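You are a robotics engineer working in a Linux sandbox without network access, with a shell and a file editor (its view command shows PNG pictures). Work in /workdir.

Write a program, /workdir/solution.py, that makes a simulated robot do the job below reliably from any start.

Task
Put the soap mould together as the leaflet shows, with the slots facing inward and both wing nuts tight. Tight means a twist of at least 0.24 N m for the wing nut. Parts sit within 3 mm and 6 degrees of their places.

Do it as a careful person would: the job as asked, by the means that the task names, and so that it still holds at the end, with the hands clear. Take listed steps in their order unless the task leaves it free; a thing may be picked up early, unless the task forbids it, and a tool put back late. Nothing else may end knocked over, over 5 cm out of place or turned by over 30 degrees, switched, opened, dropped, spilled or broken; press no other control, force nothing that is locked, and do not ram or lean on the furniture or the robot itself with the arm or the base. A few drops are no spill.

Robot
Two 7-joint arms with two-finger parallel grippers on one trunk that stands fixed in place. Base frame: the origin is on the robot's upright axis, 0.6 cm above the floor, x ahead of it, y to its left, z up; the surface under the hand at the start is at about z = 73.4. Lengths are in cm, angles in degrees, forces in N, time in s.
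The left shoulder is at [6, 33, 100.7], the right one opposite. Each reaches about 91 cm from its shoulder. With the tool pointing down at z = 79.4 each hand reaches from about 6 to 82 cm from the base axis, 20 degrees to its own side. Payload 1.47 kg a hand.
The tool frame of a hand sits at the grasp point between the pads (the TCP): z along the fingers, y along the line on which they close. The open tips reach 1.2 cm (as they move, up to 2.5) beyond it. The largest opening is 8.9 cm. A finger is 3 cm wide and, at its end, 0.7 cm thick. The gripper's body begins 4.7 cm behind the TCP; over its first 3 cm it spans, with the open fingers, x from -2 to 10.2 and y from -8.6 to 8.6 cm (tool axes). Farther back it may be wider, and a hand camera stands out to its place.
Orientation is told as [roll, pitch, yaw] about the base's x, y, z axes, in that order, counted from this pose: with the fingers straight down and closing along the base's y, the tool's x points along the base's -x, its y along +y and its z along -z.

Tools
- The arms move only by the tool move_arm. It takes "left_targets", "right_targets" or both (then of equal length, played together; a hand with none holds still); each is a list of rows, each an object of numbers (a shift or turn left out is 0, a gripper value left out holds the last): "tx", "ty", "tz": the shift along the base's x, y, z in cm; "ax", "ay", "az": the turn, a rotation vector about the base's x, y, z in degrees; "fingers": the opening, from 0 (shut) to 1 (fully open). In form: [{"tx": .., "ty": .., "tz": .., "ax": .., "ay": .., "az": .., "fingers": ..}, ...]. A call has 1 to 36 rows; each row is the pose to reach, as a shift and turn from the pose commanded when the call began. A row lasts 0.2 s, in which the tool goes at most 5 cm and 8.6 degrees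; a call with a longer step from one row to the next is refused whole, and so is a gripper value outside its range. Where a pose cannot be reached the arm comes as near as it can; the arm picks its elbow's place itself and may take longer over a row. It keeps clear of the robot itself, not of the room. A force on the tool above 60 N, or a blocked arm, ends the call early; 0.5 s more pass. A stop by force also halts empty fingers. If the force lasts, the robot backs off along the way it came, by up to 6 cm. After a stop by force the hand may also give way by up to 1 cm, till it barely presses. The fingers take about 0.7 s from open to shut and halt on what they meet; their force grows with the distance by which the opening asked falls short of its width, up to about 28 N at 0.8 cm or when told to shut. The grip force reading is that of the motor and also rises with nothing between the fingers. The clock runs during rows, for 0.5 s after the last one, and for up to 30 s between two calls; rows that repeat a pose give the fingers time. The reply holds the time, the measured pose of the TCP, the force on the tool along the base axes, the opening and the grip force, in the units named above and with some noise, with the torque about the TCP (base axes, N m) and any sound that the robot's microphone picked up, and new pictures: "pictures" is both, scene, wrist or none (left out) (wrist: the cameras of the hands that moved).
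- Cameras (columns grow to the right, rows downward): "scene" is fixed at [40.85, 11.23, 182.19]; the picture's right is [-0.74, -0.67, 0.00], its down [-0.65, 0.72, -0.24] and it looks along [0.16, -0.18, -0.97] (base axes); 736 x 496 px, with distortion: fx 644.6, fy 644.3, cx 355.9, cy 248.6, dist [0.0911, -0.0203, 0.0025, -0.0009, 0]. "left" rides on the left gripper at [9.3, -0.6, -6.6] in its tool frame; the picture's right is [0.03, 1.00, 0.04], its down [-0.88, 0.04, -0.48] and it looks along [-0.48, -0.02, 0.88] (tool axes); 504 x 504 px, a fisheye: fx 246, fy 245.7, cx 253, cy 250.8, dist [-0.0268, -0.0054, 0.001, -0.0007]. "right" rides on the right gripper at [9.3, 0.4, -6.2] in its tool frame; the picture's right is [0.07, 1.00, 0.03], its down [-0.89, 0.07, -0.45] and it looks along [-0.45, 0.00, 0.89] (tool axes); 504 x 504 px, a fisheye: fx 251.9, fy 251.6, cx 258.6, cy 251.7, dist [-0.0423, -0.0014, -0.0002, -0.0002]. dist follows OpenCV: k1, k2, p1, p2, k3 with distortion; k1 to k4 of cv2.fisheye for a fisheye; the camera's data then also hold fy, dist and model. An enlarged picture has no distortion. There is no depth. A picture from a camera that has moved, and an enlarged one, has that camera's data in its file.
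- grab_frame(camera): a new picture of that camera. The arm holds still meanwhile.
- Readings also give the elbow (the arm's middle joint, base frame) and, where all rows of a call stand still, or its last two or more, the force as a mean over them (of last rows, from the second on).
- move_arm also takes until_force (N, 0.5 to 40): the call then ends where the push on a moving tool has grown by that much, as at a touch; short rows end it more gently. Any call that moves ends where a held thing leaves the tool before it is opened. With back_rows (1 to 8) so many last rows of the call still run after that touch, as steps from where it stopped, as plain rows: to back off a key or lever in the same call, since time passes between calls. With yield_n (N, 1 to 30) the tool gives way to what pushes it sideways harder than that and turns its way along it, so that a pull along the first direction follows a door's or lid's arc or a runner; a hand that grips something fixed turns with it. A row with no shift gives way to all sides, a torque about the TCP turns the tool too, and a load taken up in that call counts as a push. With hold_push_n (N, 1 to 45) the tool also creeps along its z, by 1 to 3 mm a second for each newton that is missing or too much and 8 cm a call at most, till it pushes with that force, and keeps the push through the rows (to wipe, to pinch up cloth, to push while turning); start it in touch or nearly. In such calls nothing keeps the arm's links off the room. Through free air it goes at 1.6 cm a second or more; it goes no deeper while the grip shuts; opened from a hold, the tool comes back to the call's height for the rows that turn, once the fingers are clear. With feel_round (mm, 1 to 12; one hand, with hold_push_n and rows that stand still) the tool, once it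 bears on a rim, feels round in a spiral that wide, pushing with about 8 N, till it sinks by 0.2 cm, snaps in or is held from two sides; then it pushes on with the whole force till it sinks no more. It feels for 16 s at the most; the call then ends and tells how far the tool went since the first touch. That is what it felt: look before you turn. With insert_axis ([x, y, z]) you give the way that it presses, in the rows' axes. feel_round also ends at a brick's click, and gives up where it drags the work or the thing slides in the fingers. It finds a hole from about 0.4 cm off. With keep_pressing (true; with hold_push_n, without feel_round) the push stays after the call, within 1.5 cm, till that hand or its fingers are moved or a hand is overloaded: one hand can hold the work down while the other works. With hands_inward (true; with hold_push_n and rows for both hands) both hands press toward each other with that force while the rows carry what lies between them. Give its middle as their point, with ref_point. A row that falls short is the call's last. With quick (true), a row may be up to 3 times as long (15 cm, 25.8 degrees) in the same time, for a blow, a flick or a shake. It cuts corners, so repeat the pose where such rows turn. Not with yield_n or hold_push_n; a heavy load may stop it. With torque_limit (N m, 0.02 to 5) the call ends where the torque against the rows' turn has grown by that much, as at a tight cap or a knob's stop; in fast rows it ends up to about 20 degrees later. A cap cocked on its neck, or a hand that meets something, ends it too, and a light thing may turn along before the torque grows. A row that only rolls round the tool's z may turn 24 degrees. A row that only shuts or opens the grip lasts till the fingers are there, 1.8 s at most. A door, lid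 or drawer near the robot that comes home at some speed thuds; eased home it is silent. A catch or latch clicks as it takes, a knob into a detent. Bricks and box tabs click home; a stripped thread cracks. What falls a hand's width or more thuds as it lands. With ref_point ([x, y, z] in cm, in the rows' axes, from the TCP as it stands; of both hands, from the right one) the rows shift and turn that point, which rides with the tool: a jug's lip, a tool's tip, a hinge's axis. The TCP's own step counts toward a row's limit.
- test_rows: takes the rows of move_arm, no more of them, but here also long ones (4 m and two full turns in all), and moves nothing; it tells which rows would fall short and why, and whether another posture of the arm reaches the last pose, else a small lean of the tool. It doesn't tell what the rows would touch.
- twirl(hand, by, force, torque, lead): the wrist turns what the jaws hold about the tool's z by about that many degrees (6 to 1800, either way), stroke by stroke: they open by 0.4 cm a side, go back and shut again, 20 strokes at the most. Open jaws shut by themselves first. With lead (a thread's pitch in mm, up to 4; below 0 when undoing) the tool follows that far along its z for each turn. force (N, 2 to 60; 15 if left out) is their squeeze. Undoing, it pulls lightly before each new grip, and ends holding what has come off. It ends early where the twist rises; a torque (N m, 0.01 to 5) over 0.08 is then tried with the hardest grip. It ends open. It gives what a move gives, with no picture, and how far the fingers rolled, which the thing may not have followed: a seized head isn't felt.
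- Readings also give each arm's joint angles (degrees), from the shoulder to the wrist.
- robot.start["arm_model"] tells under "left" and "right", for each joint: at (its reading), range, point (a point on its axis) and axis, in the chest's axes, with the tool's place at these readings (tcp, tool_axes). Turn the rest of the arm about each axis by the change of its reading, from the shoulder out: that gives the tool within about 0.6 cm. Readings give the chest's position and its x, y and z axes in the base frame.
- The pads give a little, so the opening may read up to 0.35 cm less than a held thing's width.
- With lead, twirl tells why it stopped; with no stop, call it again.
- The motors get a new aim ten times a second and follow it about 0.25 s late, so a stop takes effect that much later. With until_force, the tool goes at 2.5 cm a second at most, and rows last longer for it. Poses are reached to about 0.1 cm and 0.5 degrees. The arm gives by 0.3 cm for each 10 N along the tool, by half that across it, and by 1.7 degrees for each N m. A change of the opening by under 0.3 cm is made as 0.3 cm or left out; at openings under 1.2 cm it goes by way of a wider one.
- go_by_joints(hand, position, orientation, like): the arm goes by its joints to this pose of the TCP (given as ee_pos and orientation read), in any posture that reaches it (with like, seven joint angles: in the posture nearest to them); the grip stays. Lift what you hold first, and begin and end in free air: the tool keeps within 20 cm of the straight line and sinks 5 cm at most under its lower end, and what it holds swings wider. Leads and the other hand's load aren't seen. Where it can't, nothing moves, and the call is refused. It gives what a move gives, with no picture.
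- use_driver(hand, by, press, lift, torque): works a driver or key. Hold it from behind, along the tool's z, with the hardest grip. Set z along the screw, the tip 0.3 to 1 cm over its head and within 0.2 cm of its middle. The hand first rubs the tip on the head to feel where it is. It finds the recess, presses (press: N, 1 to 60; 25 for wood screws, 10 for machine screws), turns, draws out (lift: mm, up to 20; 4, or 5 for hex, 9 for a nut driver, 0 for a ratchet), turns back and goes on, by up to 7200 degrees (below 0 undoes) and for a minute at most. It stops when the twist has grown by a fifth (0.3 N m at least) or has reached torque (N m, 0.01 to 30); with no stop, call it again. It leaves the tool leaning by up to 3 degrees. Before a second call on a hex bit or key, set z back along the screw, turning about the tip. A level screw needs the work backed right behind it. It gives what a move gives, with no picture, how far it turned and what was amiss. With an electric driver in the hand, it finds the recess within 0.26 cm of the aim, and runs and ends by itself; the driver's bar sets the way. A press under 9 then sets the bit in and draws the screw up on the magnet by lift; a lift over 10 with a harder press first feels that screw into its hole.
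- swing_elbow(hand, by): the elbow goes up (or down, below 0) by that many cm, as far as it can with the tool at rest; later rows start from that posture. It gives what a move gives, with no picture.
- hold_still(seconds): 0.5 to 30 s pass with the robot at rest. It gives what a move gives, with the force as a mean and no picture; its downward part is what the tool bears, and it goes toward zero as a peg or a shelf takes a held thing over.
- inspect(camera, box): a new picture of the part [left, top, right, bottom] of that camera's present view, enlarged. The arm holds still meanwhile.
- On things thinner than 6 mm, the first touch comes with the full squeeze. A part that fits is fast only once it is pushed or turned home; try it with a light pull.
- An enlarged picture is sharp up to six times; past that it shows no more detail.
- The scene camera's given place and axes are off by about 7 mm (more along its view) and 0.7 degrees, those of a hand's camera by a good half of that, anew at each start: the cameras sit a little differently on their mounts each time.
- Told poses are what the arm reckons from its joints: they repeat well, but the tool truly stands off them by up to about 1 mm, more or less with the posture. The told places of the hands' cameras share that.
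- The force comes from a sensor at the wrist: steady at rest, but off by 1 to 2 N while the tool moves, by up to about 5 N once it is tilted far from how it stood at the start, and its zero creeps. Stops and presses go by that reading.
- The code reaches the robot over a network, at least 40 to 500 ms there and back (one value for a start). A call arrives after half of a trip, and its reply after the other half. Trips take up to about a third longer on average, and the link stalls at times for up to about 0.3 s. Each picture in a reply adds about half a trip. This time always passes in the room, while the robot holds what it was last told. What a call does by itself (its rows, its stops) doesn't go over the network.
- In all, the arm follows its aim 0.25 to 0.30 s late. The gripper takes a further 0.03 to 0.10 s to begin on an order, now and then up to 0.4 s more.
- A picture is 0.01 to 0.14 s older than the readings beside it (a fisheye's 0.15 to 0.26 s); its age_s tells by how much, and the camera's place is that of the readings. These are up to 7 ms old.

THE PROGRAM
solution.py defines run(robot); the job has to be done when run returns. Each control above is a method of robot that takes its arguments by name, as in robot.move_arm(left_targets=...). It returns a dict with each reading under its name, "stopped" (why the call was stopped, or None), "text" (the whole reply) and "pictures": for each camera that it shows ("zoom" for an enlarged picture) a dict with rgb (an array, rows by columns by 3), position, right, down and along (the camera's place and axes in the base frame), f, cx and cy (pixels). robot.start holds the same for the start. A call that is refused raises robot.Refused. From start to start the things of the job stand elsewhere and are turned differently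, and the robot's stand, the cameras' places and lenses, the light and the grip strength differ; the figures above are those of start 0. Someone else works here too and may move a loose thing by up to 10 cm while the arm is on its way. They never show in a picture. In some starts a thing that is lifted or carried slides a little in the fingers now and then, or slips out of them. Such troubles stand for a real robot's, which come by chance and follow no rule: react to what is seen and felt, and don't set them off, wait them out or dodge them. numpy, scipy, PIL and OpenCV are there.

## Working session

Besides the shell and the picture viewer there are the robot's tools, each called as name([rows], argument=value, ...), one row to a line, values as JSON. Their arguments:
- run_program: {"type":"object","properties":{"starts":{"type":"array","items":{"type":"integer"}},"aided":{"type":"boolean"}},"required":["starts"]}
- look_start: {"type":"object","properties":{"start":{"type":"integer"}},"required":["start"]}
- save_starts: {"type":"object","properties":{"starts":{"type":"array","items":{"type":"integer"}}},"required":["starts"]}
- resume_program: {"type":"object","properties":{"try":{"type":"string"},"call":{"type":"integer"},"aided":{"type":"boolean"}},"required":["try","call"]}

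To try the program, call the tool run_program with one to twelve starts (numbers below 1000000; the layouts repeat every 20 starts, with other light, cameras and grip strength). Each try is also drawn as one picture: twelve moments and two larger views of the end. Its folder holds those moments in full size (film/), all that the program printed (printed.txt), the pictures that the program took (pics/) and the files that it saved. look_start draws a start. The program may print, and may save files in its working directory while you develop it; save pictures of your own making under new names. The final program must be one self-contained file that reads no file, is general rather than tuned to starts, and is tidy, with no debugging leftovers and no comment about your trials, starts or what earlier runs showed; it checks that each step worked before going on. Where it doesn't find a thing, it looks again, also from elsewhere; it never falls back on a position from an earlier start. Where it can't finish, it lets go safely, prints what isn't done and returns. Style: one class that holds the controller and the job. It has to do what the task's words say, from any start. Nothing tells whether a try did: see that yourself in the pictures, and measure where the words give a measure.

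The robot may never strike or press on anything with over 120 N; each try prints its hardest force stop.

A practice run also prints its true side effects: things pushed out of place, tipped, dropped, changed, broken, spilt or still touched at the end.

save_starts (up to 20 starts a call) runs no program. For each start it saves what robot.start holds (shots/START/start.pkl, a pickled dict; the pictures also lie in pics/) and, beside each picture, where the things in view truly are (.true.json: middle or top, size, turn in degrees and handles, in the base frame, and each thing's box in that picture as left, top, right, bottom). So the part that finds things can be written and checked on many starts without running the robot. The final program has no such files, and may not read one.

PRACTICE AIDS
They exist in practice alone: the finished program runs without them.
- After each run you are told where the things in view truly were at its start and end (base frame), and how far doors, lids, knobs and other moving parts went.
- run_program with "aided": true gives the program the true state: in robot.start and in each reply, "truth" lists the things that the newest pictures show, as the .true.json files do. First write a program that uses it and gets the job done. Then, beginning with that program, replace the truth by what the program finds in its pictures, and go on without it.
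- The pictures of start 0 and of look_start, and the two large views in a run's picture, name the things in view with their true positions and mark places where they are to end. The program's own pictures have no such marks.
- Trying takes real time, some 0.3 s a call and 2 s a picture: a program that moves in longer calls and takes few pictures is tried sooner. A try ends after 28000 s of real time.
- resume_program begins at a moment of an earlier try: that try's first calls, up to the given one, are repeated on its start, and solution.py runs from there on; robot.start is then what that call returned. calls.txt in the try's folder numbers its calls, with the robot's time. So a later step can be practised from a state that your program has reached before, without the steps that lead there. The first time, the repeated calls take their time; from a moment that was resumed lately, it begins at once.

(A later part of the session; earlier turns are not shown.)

View /workdir/v/a.png

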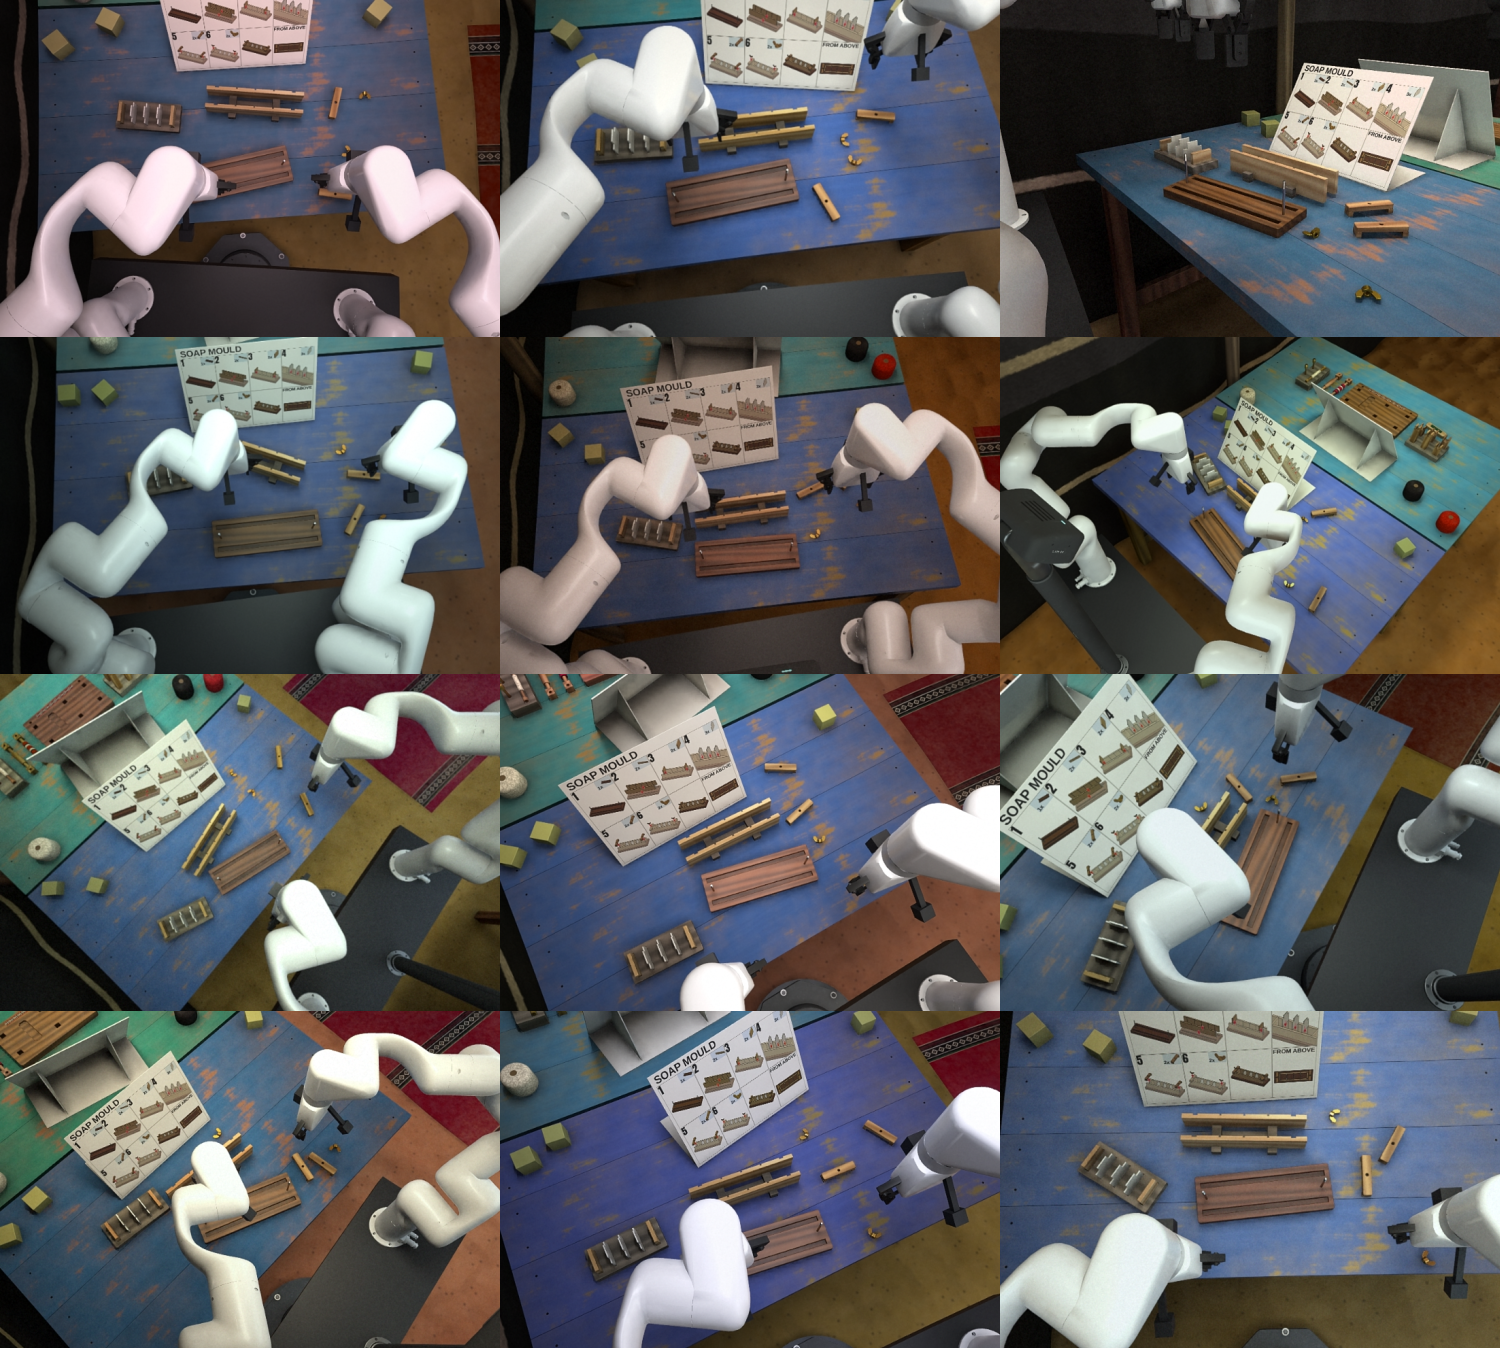

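```bash
cd /workdir; cat > solution.py <<'E'
def run(robot):
    for box in ([20,0,350,250],[130,20,260,130],[220,0,350,140],[100,120,300,250],[250,200,470,365],[170,160,370,320],[130,325,280,470],[320,60,460,200]):
        r=robot.inspect(camera='scene',box=box)
        p=r['pictures']['zoom']
        print({k:(v if k!='rgb' else v.shape) for k,v in p.items()})
    print(r['text'])
    print(robot.start.keys())
    print(robot.start['truth'])
    print([a for a in dir(robot)])
E
```

```text
(no output)
```

run_program(starts=[0], aided=true)

```text
start 0: the program ran to its end; ended at 1 s after 8 calls; force stops 0; side effects: none; picture: runs/002_start0/film.png
truly, at the start (base frame, cm): mould base middle [53.0, -5.7, 78.3], turned -105.0 degrees; slotted board middle [66.4, -1.3, 77.2], turned -102.0 degrees; end board middle [60.7, 32.2, 76.5], turned 88.0 degrees; wooden yoke middle [60.8, -30.0, 74.6], turned 154.0 degrees; slotted board middle [71.9, -2.5, 77.2], turned -102.0 degrees; end board middle [60.0, 16.3, 76.5], turned 88.0 degrees; wooden yoke middle [71.9, -24.3, 74.6], turned -180.0 degrees; white divider middle [60.5, 28.2, 77.4], turned 88.0 degrees; white divider middle [60.3, 24.2, 77.4], turned 88.0 degrees; white divider middle [60.2, 20.3, 77.4], turned 88.0 degrees; wing nut middle [70.5, -41.4, 74.2], turned 58.0 degrees; wing nut middle [55.5, -27.7, 74.2], turned -12.0 degrees; divider rack middle [60.3, 24.2, 74.6], turned -92.0 degrees; board rack middle [69.1, -1.9, 74.6], turned -102.0 degrees
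truly, at the end (base frame, cm): mould base middle [53.0, -5.7, 78.3], turned -105.0 degrees; slotted board middle [66.4, -1.3, 77.2], turned -102.0 degrees; end board middle [60.7, 32.2, 76.5], turned 88.0 degrees; wooden yoke middle [60.8, -30.0, 74.6], turned 154.0 degrees; slotted board middle [71.9, -2.5, 77.2], turned -102.0 degrees; end board middle [60.0, 16.3, 76.5], turned 88.0 degrees; wooden yoke middle [71.9, -24.3, 74.6], turned -180.0 degrees; white divider middle [60.5, 28.2, 77.4], turned 88.0 degrees; white divider middle [60.3, 24.2, 77.4], turned 88.0 degrees; white divider middle [60.2, 20.3, 77.4], turned 88.0 degrees; wing nut middle [70.5, -41.4, 74.2], turned 58.0 degrees; wing nut middle [55.5, -27.7, 74.2], turned -12.0 degrees; divider rack middle [60.3, 24.2, 74.6], turned -92.0 degrees; board rack middle [69.1, -1.9, 74.6], turned -102.0 degrees
right_opening', 'right_grip_force', 'right_joint angles', 'right_elbow', 'chest position', 'chest axes', 'truth', 'pictures', 'arm_model'])
[{'name': 'mould base', 'centre': [53.0, -5.7, 78.3], 'size': [32.8, 11.4, 9.7], 'yaw': -105.0, 'tilt': 0, 'foot_top_z': [73.4, 83.2]}, {'name': 'slotted board', 'centre': [66.4, -1.3, 77.2], 'size': [30.2, 1.2, 5.9], 'yaw': -102.0, 'tilt': 0, 'foot_top_z': [74.2, 80.1]}, {'name': 'end board', 'centre': [60.7, 32.2, 76.5], 'size': [1.0, 6.2, 5.0], 'yaw': 88.0, 'tilt': 0, 'foot_top_z': [74.0, 79.0]}, {'name': 'wooden yoke', 'centre': [60.8, -30.0, 74.6], 'size': [2.2, 10.1, 2.4], 'yaw': 154.0, 'tilt': 0, 'foot_top_z': [73.4, 75.8]}, {'name': 'slotted board', 'centre': [71.9, -2.5, 77.2], 'size': [30.2, 1.2, 5.9], 'yaw': -102.0, 'tilt': 0, 'foot_top_z': [74.2, 80.1]}, {'name': 'end board', 'centre': [60.0, 16.3, 76.5], 'size': [1.0, 6.2, 5.0], 'yaw': 88.0, 'tilt':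 0, 'foot_top_z': [74.0, 79.0]}, {'name': 'wooden yoke', 'centre': [71.9, -24.3, 74.6], 'size': [2.2, 10.1, 2.4], 'yaw': -180.0, 'tilt': 0, 'foot_top_z': [73.4, 75.8]}, {'name': 'white divider', 'centre': [60.5, 28.2, 77.4], 'size': [0.3, 6.2, 6.8], 'yaw': 88.0, 'tilt': 0, 'foot_top_z': [74.0, 80.8]}, {'name': 'white divider', 'centre': [60.3, 24.2, 77.4], 'size': [0.3, 6.2, 6.8], 'yaw': 88.0, 'tilt': 0, 'foot_top_z': [74.0, 80.8]}, {'name': 'white divider', 'centre': [60.2, 20.3, 77.4], 'size': [0.3, 6.2, 6.8], 'yaw': 88.0, 'tilt': 0, 'foot_top_z': [74.0, 80.8]}, {'name': 'wing nut', 'centre': [70.5, -41.4, 74.2], 'size': [3.8, 1.6, 2.2], 'yaw': 58.0, 'tilt': 90, 'foot_top_z': [73.4, 75.0]}, {'name': 'wing nut', 'centre': [55.5, -27.7, 74.2], 'size': [3.8, 1.6, 2.2], 'yaw': -12.0, 'tilt': 90, 'foot_top_z': [73.4, 75.0]}, {'name': 'divider rack', 'centre': [60.3, 24.2, 74.6], 'size': [19.9, 8.9, 2.4], 'yaw': -92.0, 'tilt': 0, 'foot_top_z': [73.4, 75.8]}, {'name': 'board rack', 'centre': [69.1, -1.9, 74.6], 'size': [16.3, 9.9, 2.4], 'yaw': -102.0, 'tilt': 0, 'foot_top_z': [73.4, 75.8]}]
['Refused', '__class__', '__copy__', '__deepcopy__', '__delattr__', '__dict__', '__dir__', '__doc__', '__eq__', '__firstlineno__', '__format__', '__ge__', '__getattr__', '__getattribute__', '__getstate__', '__gt__', '__hash__', '__init__', '__init_subclass__', '__le__', '__lt__', '__module__', '__ne__', '__new__', '__reduce__', '__reduce_ex__', '__repr__', '__setattr__', '__sizeof__', '__static_attributes__', '__str__', '__subclasshook__', '__weakref__', '_answer', '_n', 'start']
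```

```bash
cd /workdir; ls runs/002_start0 runs/002_start0/pics; head -c 2500 runs/002_start0/printed.txt; cat runs/002_start0/calls.txt
```

```text
runs/002_start0:
calls.txt
film
film.png
pics
printed.txt
solution.py

runs/002_start0/pics:
000_left.json
000_left.png
000_right.json
000_right.png
000_scene.json
000_scene.png
001_zoom.json
001_zoom.png
002_zoom.json
002_zoom.png
003_zoom.json
003_zoom.png
004_zoom.json
004_zoom.png
005_zoom.json
005_zoom.png
006_zoom.json
006_zoom.png
007_zoom.json
007_zoom.png
008_zoom.json
008_zoom.png
{'position': array([ 40.85,  11.23, 182.19]), 'right': array([-0.744 , -0.6682,  0.    ]), 'down': array([-0.6482,  0.7218, -0.2425]), 'along': array([ 0.1621, -0.1805, -0.9701]), 'f': 1299.4, 'cx': 704.5, 'cy': 496.3, 'age_s': 0.09, 'rgb': (499, 736, 3)}
{'position': array([ 40.85,  11.23, 182.19]), 'right': array([-0.744 , -0.6682,  0.    ]), 'down': array([-0.6482,  0.7218, -0.2425]), 'along': array([ 0.1621, -0.1805, -0.9701]), 'f': 2951.9, 'cx': 1095.2, 'cy': 1036.5, 'age_s': 0.117, 'rgb': (499, 736, 3)}
{'position': array([ 40.85,  11.23, 182.19]), 'right': array([-0.744 , -0.6682,  0.    ]), 'down': array([-0.6482,  0.7218, -0.2425]), 'along': array([ 0.1621, -0.1805, -0.9701]), 'f': 2329.4, 'cx': 622.3, 'cy': 889.8, 'age_s': 0.087, 'rgb': (499, 736, 3)}
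{'position': array([ 40.85,  11.23, 182.19]), 'right': array([-0.744 , -0.6682,  0.    ]), 'down': array([-0.6482,  0.7218, -0.2425]), 'along': array([ 0.1621, -0.1805, -0.9701]), 'f': 2413.5, 'cx': 944.4, 'cy': 487.0, 'age_s': 0.113, 'rgb': (499, 736, 3)}
{'position': array([ 40.85,  11.23, 182.19]), 'right': array([-0.744 , -0.6682,  0.    ]), 'down': array([-0.6482,  0.7218, -0.2425]), 'along': array([ 0.1621, -0.1805, -0.9701]), 'f': 1954.9, 'cx': 355.5, 'cy': 147.4, 'age_s': 0.073, 'rgb': (499, 736, 3)}
{'position': array([ 40.85,  11.23, 182.19]), 'right': array([-0.744 , -0.6682,  0.    ]), 'down': array([-0.6482,  0.7218, -0.2425]), 'along': array([ 0.1621, -0.1805, -0.9701]), 'f': 2012.2, 'cx': 633.8, 'cy': 276.5, 'age_s': 0.1, 'rgb': (499, 736, 3)}
{'position': array([ 40.85,  11.23, 182.19]), 'right': array([-0.744 , -0.6682,  0.    ]), 'down': array([-0.6482,  0.7218, -0.2425]), 'along': array([ 0.1621, -0.1805, -0.9701]), 'f': 2247.8, 'cx': 887.1, 'cy': -262.5, 'age_s': 0.06, 'rgb': (499, 736, 3)}
{'position': array([ 40.85,  11.23, 182.19]), 'right': array([-0.744 , -0.6682,  0.    ]), 'down': array([-0.6482,  0.7218, -0.2425]), 'along': array([ 0.1621, -0.1805, -0.9701]), 'f': 2313.1, 'cx': 245.8, 'cy': 673.3, 'age_s': 0.086, 'rgb': (499, 736, 3)}
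3.59 times; it has an f, cx and cy of its own
dict_keys(['stopped', 'text', 't', 'left_ee_pos', 'left_orientation', 'left_force', 'left_torque', 'left_opening', 'left_grip_force', 'left_joint angles', 'left_elbow', 'right_ee_pos', 'right_orientation', 'right_force', 'right_torque', 'right_opening', 'right_grip_force', 'right_joint angles', 'right_elbow', 'chest position', 'chest axes', 'truth', 'pictures', 'arm_model'])
[{'name': 'mould base1 0.1 s inspect
2 0.2 s inspect
3 0.4 s inspect
4 0.6 s inspect
5 0.7 s inspect
6 0.9 s inspect
7 1.1 s inspect
8 1.2 s inspect
```

```bash
cd /workdir; cat > mont.py <<'E'
import sys,cv2,numpy as np
def mont(files,out,cols=2,scale=1.0,label=True):
    ims=[cv2.imread(f) if isinstance(f,str) else f for f in files]
    if scale!=1: ims=[cv2.resize(i,None,fx=scale,fy=scale,interpolation=cv2.INTER_AREA if scale<1 else cv2.INTER_CUBIC) for i in ims]
    H=max(i.shape[0] for i in ims);W=max(i.shape[1] for i in ims)
    ims=[cv2.copyMakeBorder(i,0,H-i.shape[0],0,W-i.shape[1],0) for i in ims]
    if label:
        for i,f in zip(ims,files):
            if isinstance(f,str): cv2.putText(i,f.split('/')[-1][:-4],(3,12),0,.45,(0,255,255),1)
    while len(ims)%cols: ims.append(np.zeros_like(ims[0]))
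    cv2.imwrite(out,np.vstack([np.hstack(ims[k:k+cols]) for k in range(0,len(ims),cols)]))
if __name__=='__main__':
    mont(sys.argv[4:],sys.argv[1],int(sys.argv[2]),float(sys.argv[3]))
E
python3 mont.py v/a.png 2 1 runs/002_start0/pics/00[1-4]_zoom.png; python3 mont.py v/b.png 2 1 runs/002_start0/pics/00[5-8]_zoom.png
```

```text
(no output)
```

View /workdir/v/a.png

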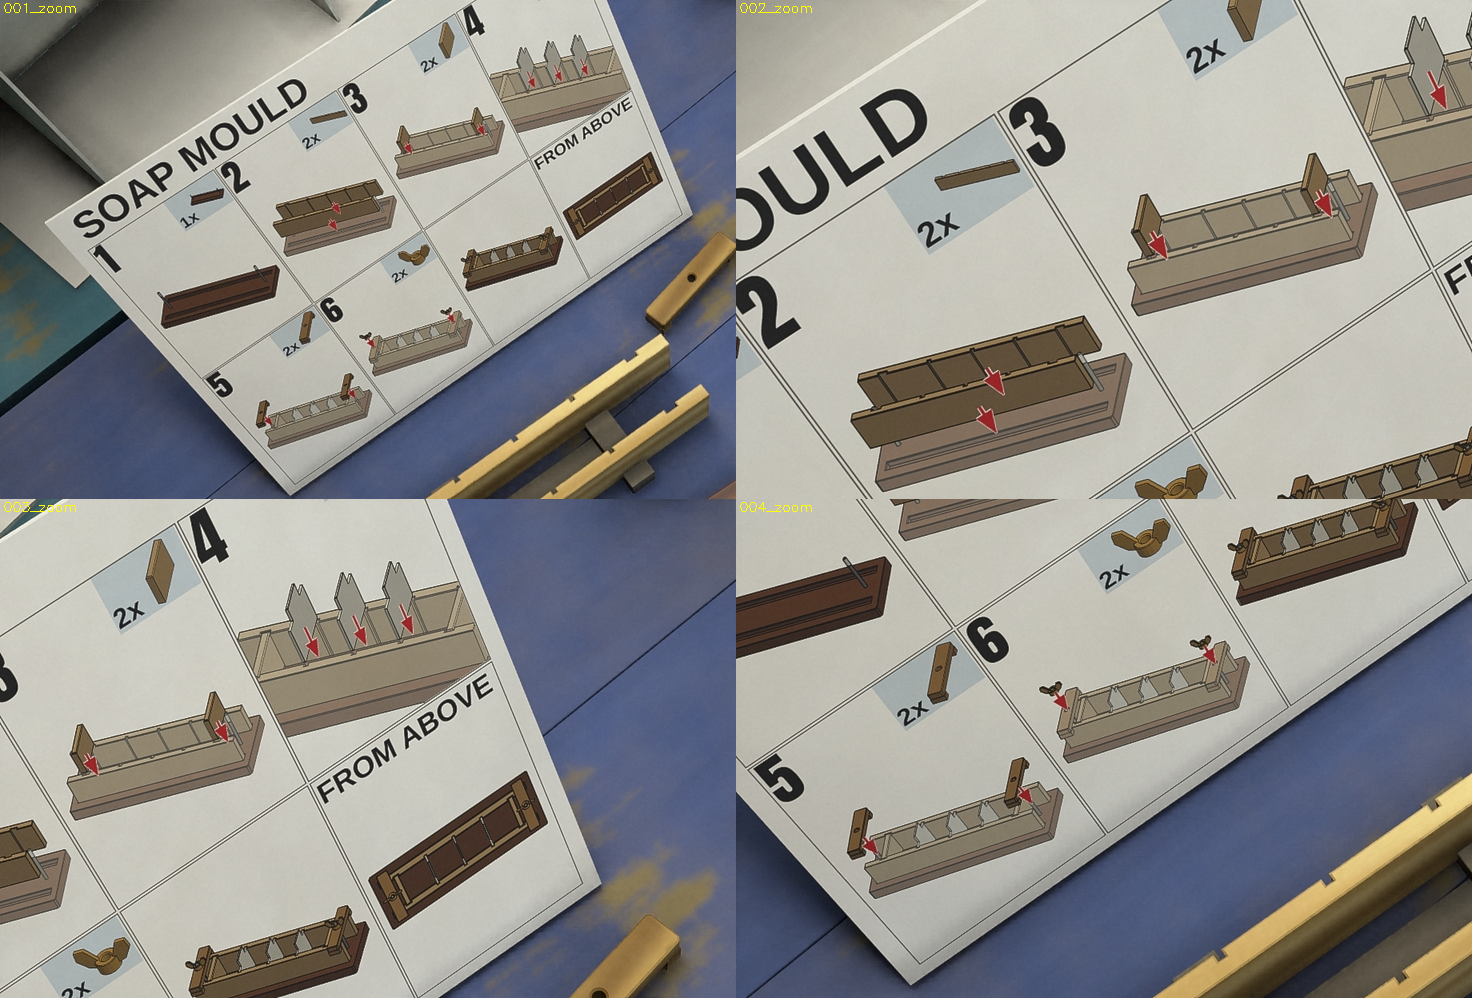

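View /workdir/v/b.png

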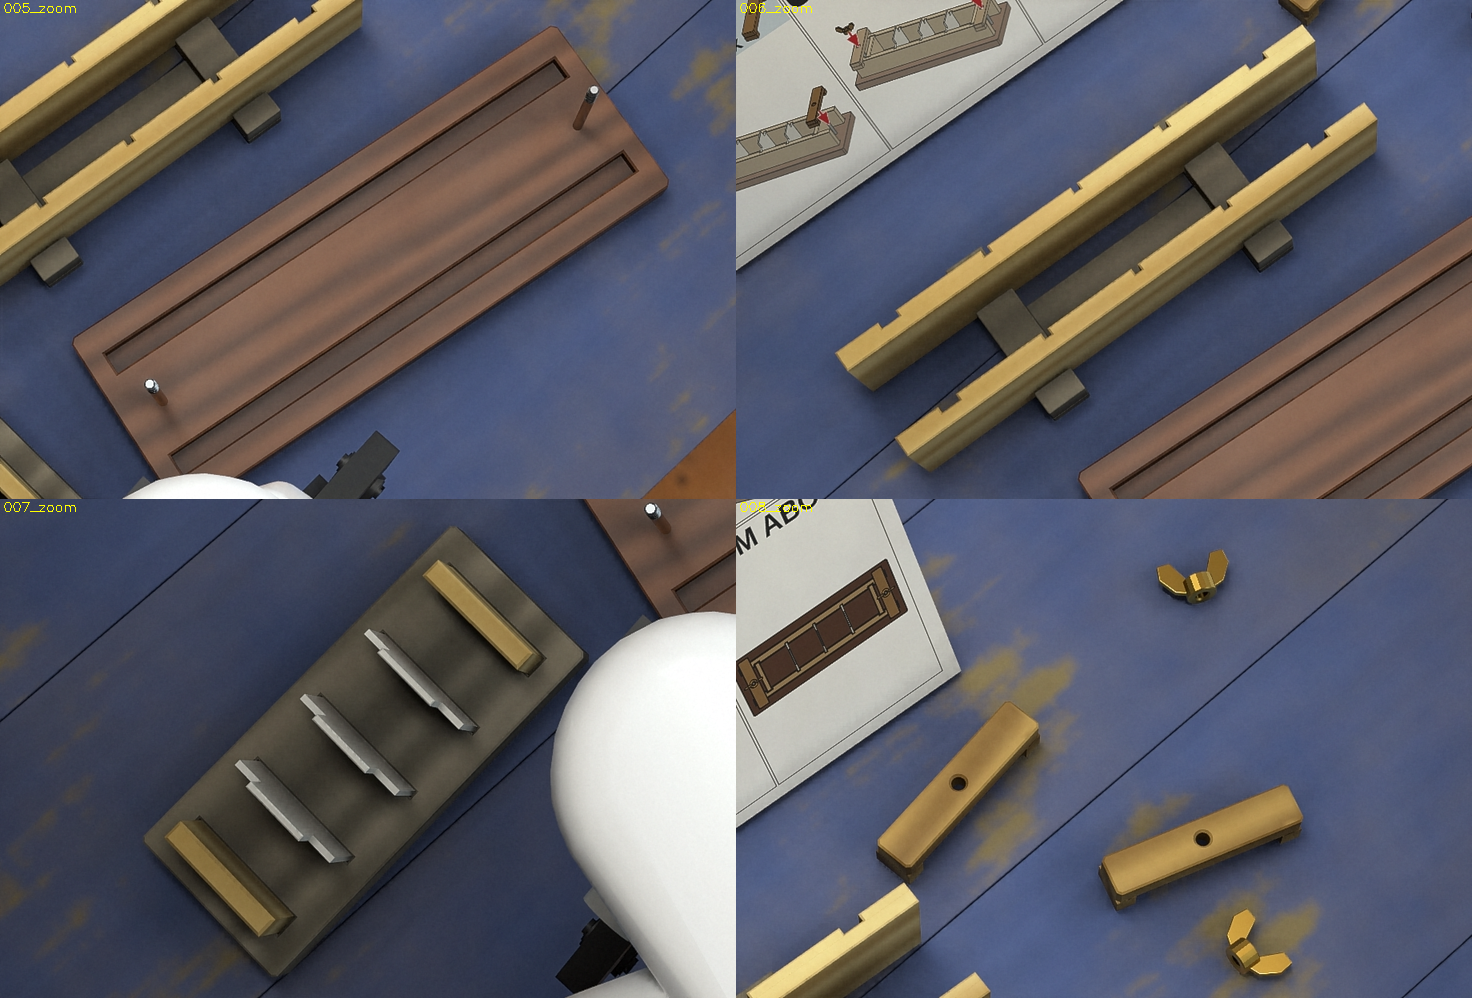

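```bash
cd /workdir; mkdir -p src; cat > src/ex0.py <<'E'
import numpy as np, pickle, cv2
from scipy.spatial.transform import Rotation as Rot
R0=np.diag([-1.,1,-1])
def Rz(a): return Rot.from_euler('z',a,degrees=True).as_matrix()
def Ry(a): return Rot.from_euler('y',a,degrees=True).as_matrix()
def Rx(a): return Rot.from_euler('x',a,degrees=True).as_matrix()
def ori(yaw,pitch=0,roll=0): return Rz(yaw)@Ry(pitch)@Rx(roll)@R0
class X:
    def __init__(s,robot):
        s.r=robot; s.last=robot.start; s.shots=[]; s.truth=robot.start.get('truth')
    def pose(s,h):
        return np.array(s.last[h+'_ee_pos'],float),Rot.from_euler('xyz',s.last[h+'_orientation'],degrees=True).as_matrix()@R0
    def go(s,h,p,R=None,fingers=None,step=3.,astep=7.,show=False,**kw):
        p0,Ra=s.pose(h); R=Ra if R is None else R
        d=np.array(p,float)-p0; rv=Rot.from_matrix(R@Ra.T).as_rotvec(degrees=True)
        n=int(max(1,np.ceil(np.linalg.norm(d)/step),np.ceil(np.linalg.norm(rv)/astep)))
        n=min(n,36)
        rows=[dict(zip(('tx','ty','tz','ax','ay','az'),map(float,np.r_[d,rv]*k/n))) for k in range(1,n+1)]
        if fingers is not None:
            for r in rows: r['fingers']=fingers
        s.last=s.r.move_arm(**{h+'_targets':rows},**kw)
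        p1,R1=s.pose(h)
        print(h,'go',np.round(p,2),'err',np.round(p1-p,2),np.round(Rot.from_matrix(R1@R.T).as_rotvec(degrees=True),2),'F',s.last[h+'_force'],'op',s.last[h+'_opening'],s.last['stopped'],s.last[h+'_joint angles'])
        if show: print(s.last['text'])
        return s.last
    def rel(s,h,rows,**kw):
        s.last=s.r.move_arm(**{h+'_targets':rows},**kw); return s.last
    def grip(s,h,f):
        s.rel(h,[{'fingers':f}]); print(h,'grip',f,s.last[h+'_opening'],s.last[h+'_grip_force'],s.last[h+'_force'],s.last['stopped'])
    def shot(s,h,box=None,tag=''):
        r=s.r.grab_frame(camera=h) if box is None else s.r.inspect(camera=h,box=[float(b) for b in box])
        s.last={**s.last,**r}
        pic=dict(r['pictures'][h if box is None else 'zoom']); pic['hand']=h; pic['tag']=tag; pic['box']=box
        if h!='scene': pic['tcp'],pic['R']=s.pose(h); pic['opening']=s.last[h+'_opening']; pic['q']=s.last[h+'_joint angles']
        s.shots.append(pic); return pic
    def px(s,h,P):
        c=s.r.start['pictures'][h]; 
        p0=np.array(s.r.start[h+'_ee_pos']); Rs=Rot.from_euler('xyz',s.r.start[h+'_orientation'],degrees=True).as_matrix()@R0
        p,R=s.pose(h)
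        Pw=p0+Rs@(R.T@(np.array(P)-p))
        v=np.array([c['right'],c['down'],c['along']])@(Pw-c['position'])
        r=np.hypot(v[0],v[1]); th=np.arctan2(r,v[2]); k=c['dist']
        td=th*(1+k[0]*th**2+k[1]*th**4+k[2]*th**6+k[3]*th**8)
        return np.array([c['cx']+c['f']*td*v[0]/r,c['cy']+c['fy']*td*v[1]/r]),np.linalg.norm(v)
    def zoom(s,h,P,size,tag=''):
        u,d=s.px(h,P); w=max(42,250*np.arctan(size/2/d))
        return s.shot(h,[max(0,u[0]-w),max(0,u[1]-w),min(503,u[0]+w),min(503,u[1]+w)],tag)
    def save(s): pickle.dump(s.shots,open('shots.pkl','wb'))
    def things(s,n): return [t for t in s.truth if t['name']==n]
E
cat src/ex0.py - > solution.py <<'E'
def run(robot):
    x=X(robot)
    x.go('left',[45,30,100],ori(0),show=True)
    x.shot('left')
    for yaw,p in ((0,[58,24,88]),(45,[58,22,88]),(90,[60,22,88]),(135,[60,22,90]),(180,[60,24,90])):
        x.go('left',p,ori(yaw))
        x.shot('left'); x.zoom('left',[60.3,24.2,77],24); x.zoom('left',[60.3,28.2,78],9)
    x.go('left',[45,35,100],ori(90))
    for yaw,p in ((0,[58,-28,84]),(-60,[58,-28,84]),(-120,[58,-28,84])):
        x.go('right',p,ori(yaw))
        x.shot('right'); x.zoom('right',[60.8,-30,75],13); x.zoom('right',[55.5,-27.7,74],5)
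    x.go('right',[53,-15,92],ori(-90))
    x.shot('right'); x.zoom('right',[49.3,-19.4,80],10)
    x.go('right',[55,-15,88],ori(0))
    x.shot('right'); x.zoom('right',[49.3,-19.4,80],10)
    for f in (0.75,0.5,0.25,0):
        x.grip('right',f); x.shot('right'); 
    x.zoom('right',x.pose('right')[0],6)
    print(x.last['text'])
    print({k:v for k,v in x.shots[-1].items() if k!='rgb'})
    print({k:v for k,v in x.shots[-2].items() if k!='rgb'})
    print(robot.test_rows(right_targets=[{'tx':30,'tz':-10}]))
    print(robot.test_rows(right_targets=[{'az':90}]))
    x.save()
E
```

```text
(no output)
```

run_program(starts=[0])

```text
start 0: the program ran to its end; ended at 38 s after 52 calls; force stops 0; side effects: none; picture: runs/003_start0/film.png
truly, at the start (base frame, cm): mould base middle [53.0, -5.7, 78.3], turned -105.0 degrees; slotted board middle [66.4, -1.3, 77.2], turned -102.0 degrees; end board middle [60.7, 32.2, 76.5], turned 88.0 degrees; wooden yoke middle [60.8, -30.0, 74.6], turned 154.0 degrees; slotted board middle [71.9, -2.5, 77.2], turned -102.0 degrees; end board middle [60.0, 16.3, 76.5], turned 88.0 degrees; wooden yoke middle [71.9, -24.3, 74.6], turned -180.0 degrees; white divider middle [60.5, 28.2, 77.4], turned 88.0 degrees; white divider middle [60.3, 24.2, 77.4], turned 88.0 degrees; white divider middle [60.2, 20.3, 77.4], turned 88.0 degrees; wing nut middle [70.5, -41.4, 74.2], turned 58.0 degrees; wing nut middle [55.5, -27.7, 74.2], turned -12.0 degrees; divider rack middle [60.3, 24.2, 74.6], turned -92.0 degrees; board rack middle [69.1, -1.9, 74.6], turned -102.0 degrees
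truly, at the end (base frame, cm): mould base middle [53.0, -5.7, 78.3], turned -105.0 degrees; slotted board middle [66.4, -1.3, 77.2], turned -102.0 degrees; end board middle [60.7, 32.2, 76.5], turned 88.0 degrees; wooden yoke middle [60.8, -30.0, 74.6], turned 154.0 degrees; slotted board middle [71.9, -2.5, 77.2], turned -102.0 degrees; end board middle [60.0, 16.3, 76.5], turned 88.0 degrees; wooden yoke middle [71.9, -24.3, 74.6], turned -180.0 degrees; white divider middle [60.5, 28.2, 77.4], turned 88.0 degrees; white divider middle [60.3, 24.2, 77.4], turned 88.0 degrees; white divider middle [60.2, 20.3, 77.4], turned 88.0 degrees; wing nut middle [70.5, -41.4, 74.2], turned 58.0 degrees; wing nut middle [55.5, -27.7, 74.2], turned -12.0 degrees; board rack middle [69.1, -1.9, 74.6], turned -102.0 degrees; divider rack middle [60.3, 24.2, 74.6], turned -92.0 degrees; leaflet middle [90.5, -10.3, 87.2], turned -102.0 degrees
3, 0.4] op 8.87 None [133.2, -29.9, -102.5, 112.5, -33.0, 64.3, -45.4]
right go [ 55 -15  88] err [-0.01 -0.01 -0.04] [-0.2 -0.1  0.2] F [0.2, 0.3, 0.0] op 8.87 None [135.4, -50.0, -98.5, 108.7, -53.1, 71.8, -125.3]
right grip 0.75 6.68 0.0 [0.3, 0.4, 0.0] None
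right grip 0.5 4.48 0.0 [0.2, 0.3, 0.0] None
right grip 0.25 2.2 0.1 [0.3, 0.4, 0.0] None
right grip 0 0.0 22.7 [0.3, 0.3, 0.0] None
2.47 times; it has an f, cx and cy of its own
{'position': array([ 45.67, -14.61,  94.26]), 'right': array([-0.0672,  0.9971, -0.0377]), 'down': array([0.8908, 0.077 , 0.4478]), 'along': array([ 0.4495, -0.0034, -0.8933]), 'f': 621.4, 'cx': 320.1, 'cy': -154.7, 'age_s': 0.178, 'hand': 'right', 'tag': '', 'box': [np.float64(174.58367765883003), np.float64(312.75253942896603), np.float64(304.9582793011395), np.float64(443.1271410712755)], 'tcp': array([ 54.97, -15.01,  87.96]), 'R': array([[-0.99999695, -0.00173923,  0.00175141],
       [-0.00174533,  0.9999924 , -0.0034876 ],
       [-0.00174533, -0.00349065, -0.99999238]]), 'opening': 0.0, 'q': [135.4, -50.0, -98.5, 108.8, -53.1, 71.8, -125.2]}
{'position': array([ 45.67, -14.61,  94.26]), 'right': array([-0.0672,  0.9971, -0.0376]), 'down': array([0.8908, 0.077 , 0.4478]), 'along': array([ 0.4494, -0.0033, -0.8933]), 'f': 251.9, 'cx': 258.6, 'cy': 251.7, 'fy': 251.6, 'dist': array([-0.0423, -0.0014, -0.0002, -0.0002]), 'model': 'fisheye', 'age_s': 0.185, 'hand': 'right', 'tag': '', 'box': None, 'tcp': array([ 54.97, -15.01,  87.96]), 'R': array([[-0.99999695, -0.00173923,  0.00175141],
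       [-0.00174533,  0.9999924 , -0.0034876 ],
       [-0.00174533, -0.00349065, -0.99999238]]), 'opening': 0.0, 'q': [135.4, -50.0, -98.5, 108.8, -53.1, 71.8, -125.2]}
{'stopped': None, 'text': 'right hand would fall short: row 1 (row 1: joint 1 at its end (1 is at the shoulder); short by 10.3 cm and 0.0 degrees; no clear posture reaches the last pose from here)', 'right hand would fall short': 'row 1 (row 1: joint 1 at its end (1 is at the shoulder); short by 10.3 cm and 0.0 degrees; no clear posture reaches the last pose from here)', 'pictures': {}}
{'stopped': None, 'text': 'right hand would fall short: row 1 (row 1: joint 7 at its end (1 is at the shoulder); short by 0.0 cm and 29.0 degrees; another posture of the arm reaches the last pose)', 'right hand would fall short': 'row 1 (row 1: joint 7 at its end (1 is at the shoulder); short by 0.0 cm and 29.0 degrees; another posture of the arm reaches the last pose)', 'pictures': {}}
```

```bash
cd /workdir; head -32 runs/003_start0/printed.txt | cut -c1-220; ls runs/003_start0 runs/003_start0/pics | grep -v json | tr '\n' ' '; cd runs/003_start0/pics; L=$(ls *.png | grep -v ^000); python3 /workdir/mont.py /workdir/v/a.png 3 1 $(echo "$L" | sed -n '2,4p;8,10p;11,13p'); python3 /workdir/mont.py /workdir/v/b.png 3 1 $(echo "$L" | sed -n '17,25p');  python3 /workdir/mont.py /workdir/v/c.png 3 1 $(echo "$L" | sed -n '26,34p')
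```

```text
left go [ 45  30 100] err [-0.02 -0.06 -0.04] [-0.1  0.   0. ] F [-0.2, 0.4, 0.7] op 8.87 None [37.4, -18.9, -29.4, 128.1, -9.7, 68.8, -167.1]
t: 1.8
left_ee_pos: [44.98, 29.94, 99.96]
left_orientation: [-0.1, 0.0, 0.0]
left_force: [-0.2, 0.4, 0.7]
left_torque: [-0.06, -0.04, 0.02]
left_opening: 8.87
left_grip_force: 0.0
left_joint angles: [37.4, -18.9, -29.4, 128.1, -9.7, 68.8, -167.1]
left_elbow: [3.5, 38.2, 129.91]
right_ee_pos: [37.88, -26.58, 110.49]
right_orientation: [0.1, 0.0, -0.1]
right_force: [0.2, 0.1, 0.3]
right_torque: [-0.02, 0.03, 0.0]
right_opening: 8.87
right_grip_force: 0.1
right_joint angles: [85.1, -50.5, -42.9, 118.9, -32.3, 100.7, -132.3]
right_elbow: [7.8, -53.41, 122.3]
left joints allow a turn about the tool's z of: [10.0, -350.0]
chest position: [0.01, 0.0, 100.69]
chest axes: [[1.0, 0.0001, 0.0], [-0.0001, 1.0, 0.0], [0.0, 0.0, 1.0]]
left go [58 24 88] err [0.06 0.07 0.05] [0.1 0.1 0.1] F [-0.5, -0.2, 0.3] op 8.87 None [28.4, 17.4, -20.2, 110.8, 7.4, 53.2, -175.4]
left go [58 22 88] err [0. 0. 0.] [-0.07 -0.07 -0.2 ] F [0.3, 0.0, 0.1] op 8.87 None [33.9, 18.4, -24.0, 110.1, 9.2, 53.3, -129.7]
left go [60 22 88] err [0.03 0.05 0.01] [-0.1 -0.   0.1] F [-0.2, -0.1, 0.3] op 8.87 None [39.2, 23.5, -31.4, 104.9, 14.7, 55.7, -88.4]
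left go [60 22 90] err [-0.01 -0.04  0.07] [-0.07  0.21  0.2 ] F [0.1, 0.0, 0.0] op 8.87 None [46.3, 24.0, -40.1, 103.0, 17.8, 59.6, -45.2]
left go [60 24 90] err [-0.08 -0.03 -0.11] [ 0.2 -0.1 -0.2] F [-0.2, -0.3, 0.1] op 8.87 None [50.3, 25.2, -46.8, 104.3, 20.9, 59.5, -4.8]
left go [ 45  35 100] err [ 0.02 -0.01  0.03] [ 0.2 -0.  -0.1] F [-0.1, -0.1, 0.4] op 8.87 None [51.8, -25.3, -47.1, 127.5, -19.5, 71.5, -76.0]
right go [ 58 -28  84] err [0.01 0.04 0.  ] [ 0.1  0.1 -0. ] F [0.1, 0.2, 0.2] op 8.87 None [122.8, -51.7, -103.4, 110.4, -55.8, 67.3, -138.6]
right go [ 58 -28  84] err [ 0.   -0.05  0.  ] [-0.05  0.09  0.1 ] F [-0.2, 0.1, 0.3] op 8.87 None [125.5, -43.8, -109.8, 111.4, -48.0, 61.3, -82.9]
right go [ 58 -28  84] err [-0.06  0.02  0.02] [ 0.01  0.22 -0.1 ] F [-0.2, -0.2, -0.1] op 8.87 None [131.9, -34.7, -119.6, 112.5, -37.1, 55.2, -29.2]
right go [ 53 -15  92] err [ 0.04 -0.01  0.02] [-0.1 -0.3 -0.2] F [-0.1, -0.3, 0.4] op 8.87 None [133.2, -29.9, -102.5, 112.5, -33.0, 64.3, -45.4]
right go [ 55 -15  88] err [-0.01 -0.01 -0.04] [-0.2 -0.1  0.2] F [0.2, 0.3, 0.0] op 8.87 None [135.4, -50.0, -98.5, 108.7, -53.1, 71.8, -125.3]
runs/003_start0: calls.txt film film.png pics printed.txt shots.pkl solution.py  runs/003_start0/pics: 000_left.png 000_right.png 000_scene.png 002_left.png 004_left.png 005_zoom.png 006_zoom.png 009_left.png 010_zoom.png 011_zoom.png 013_left.png 014_zoom.png 015_zoom.png 018_left.png 019_zoom.png 020_zoom.png 022_left.png 023_zoom.png 024_zoom.png 028_right.png 029_zoom.png 030_zoom.png 033_right.png 034_zoom.png 035_zoom.png 037_right.png 038_zoom.png 039_zoom.png 042_right.png 043_zoom.png 045_right.png 046_zoom.png 048_right.png 051_right.png 053_right.png 055_right.png 056_zoom.png 
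```

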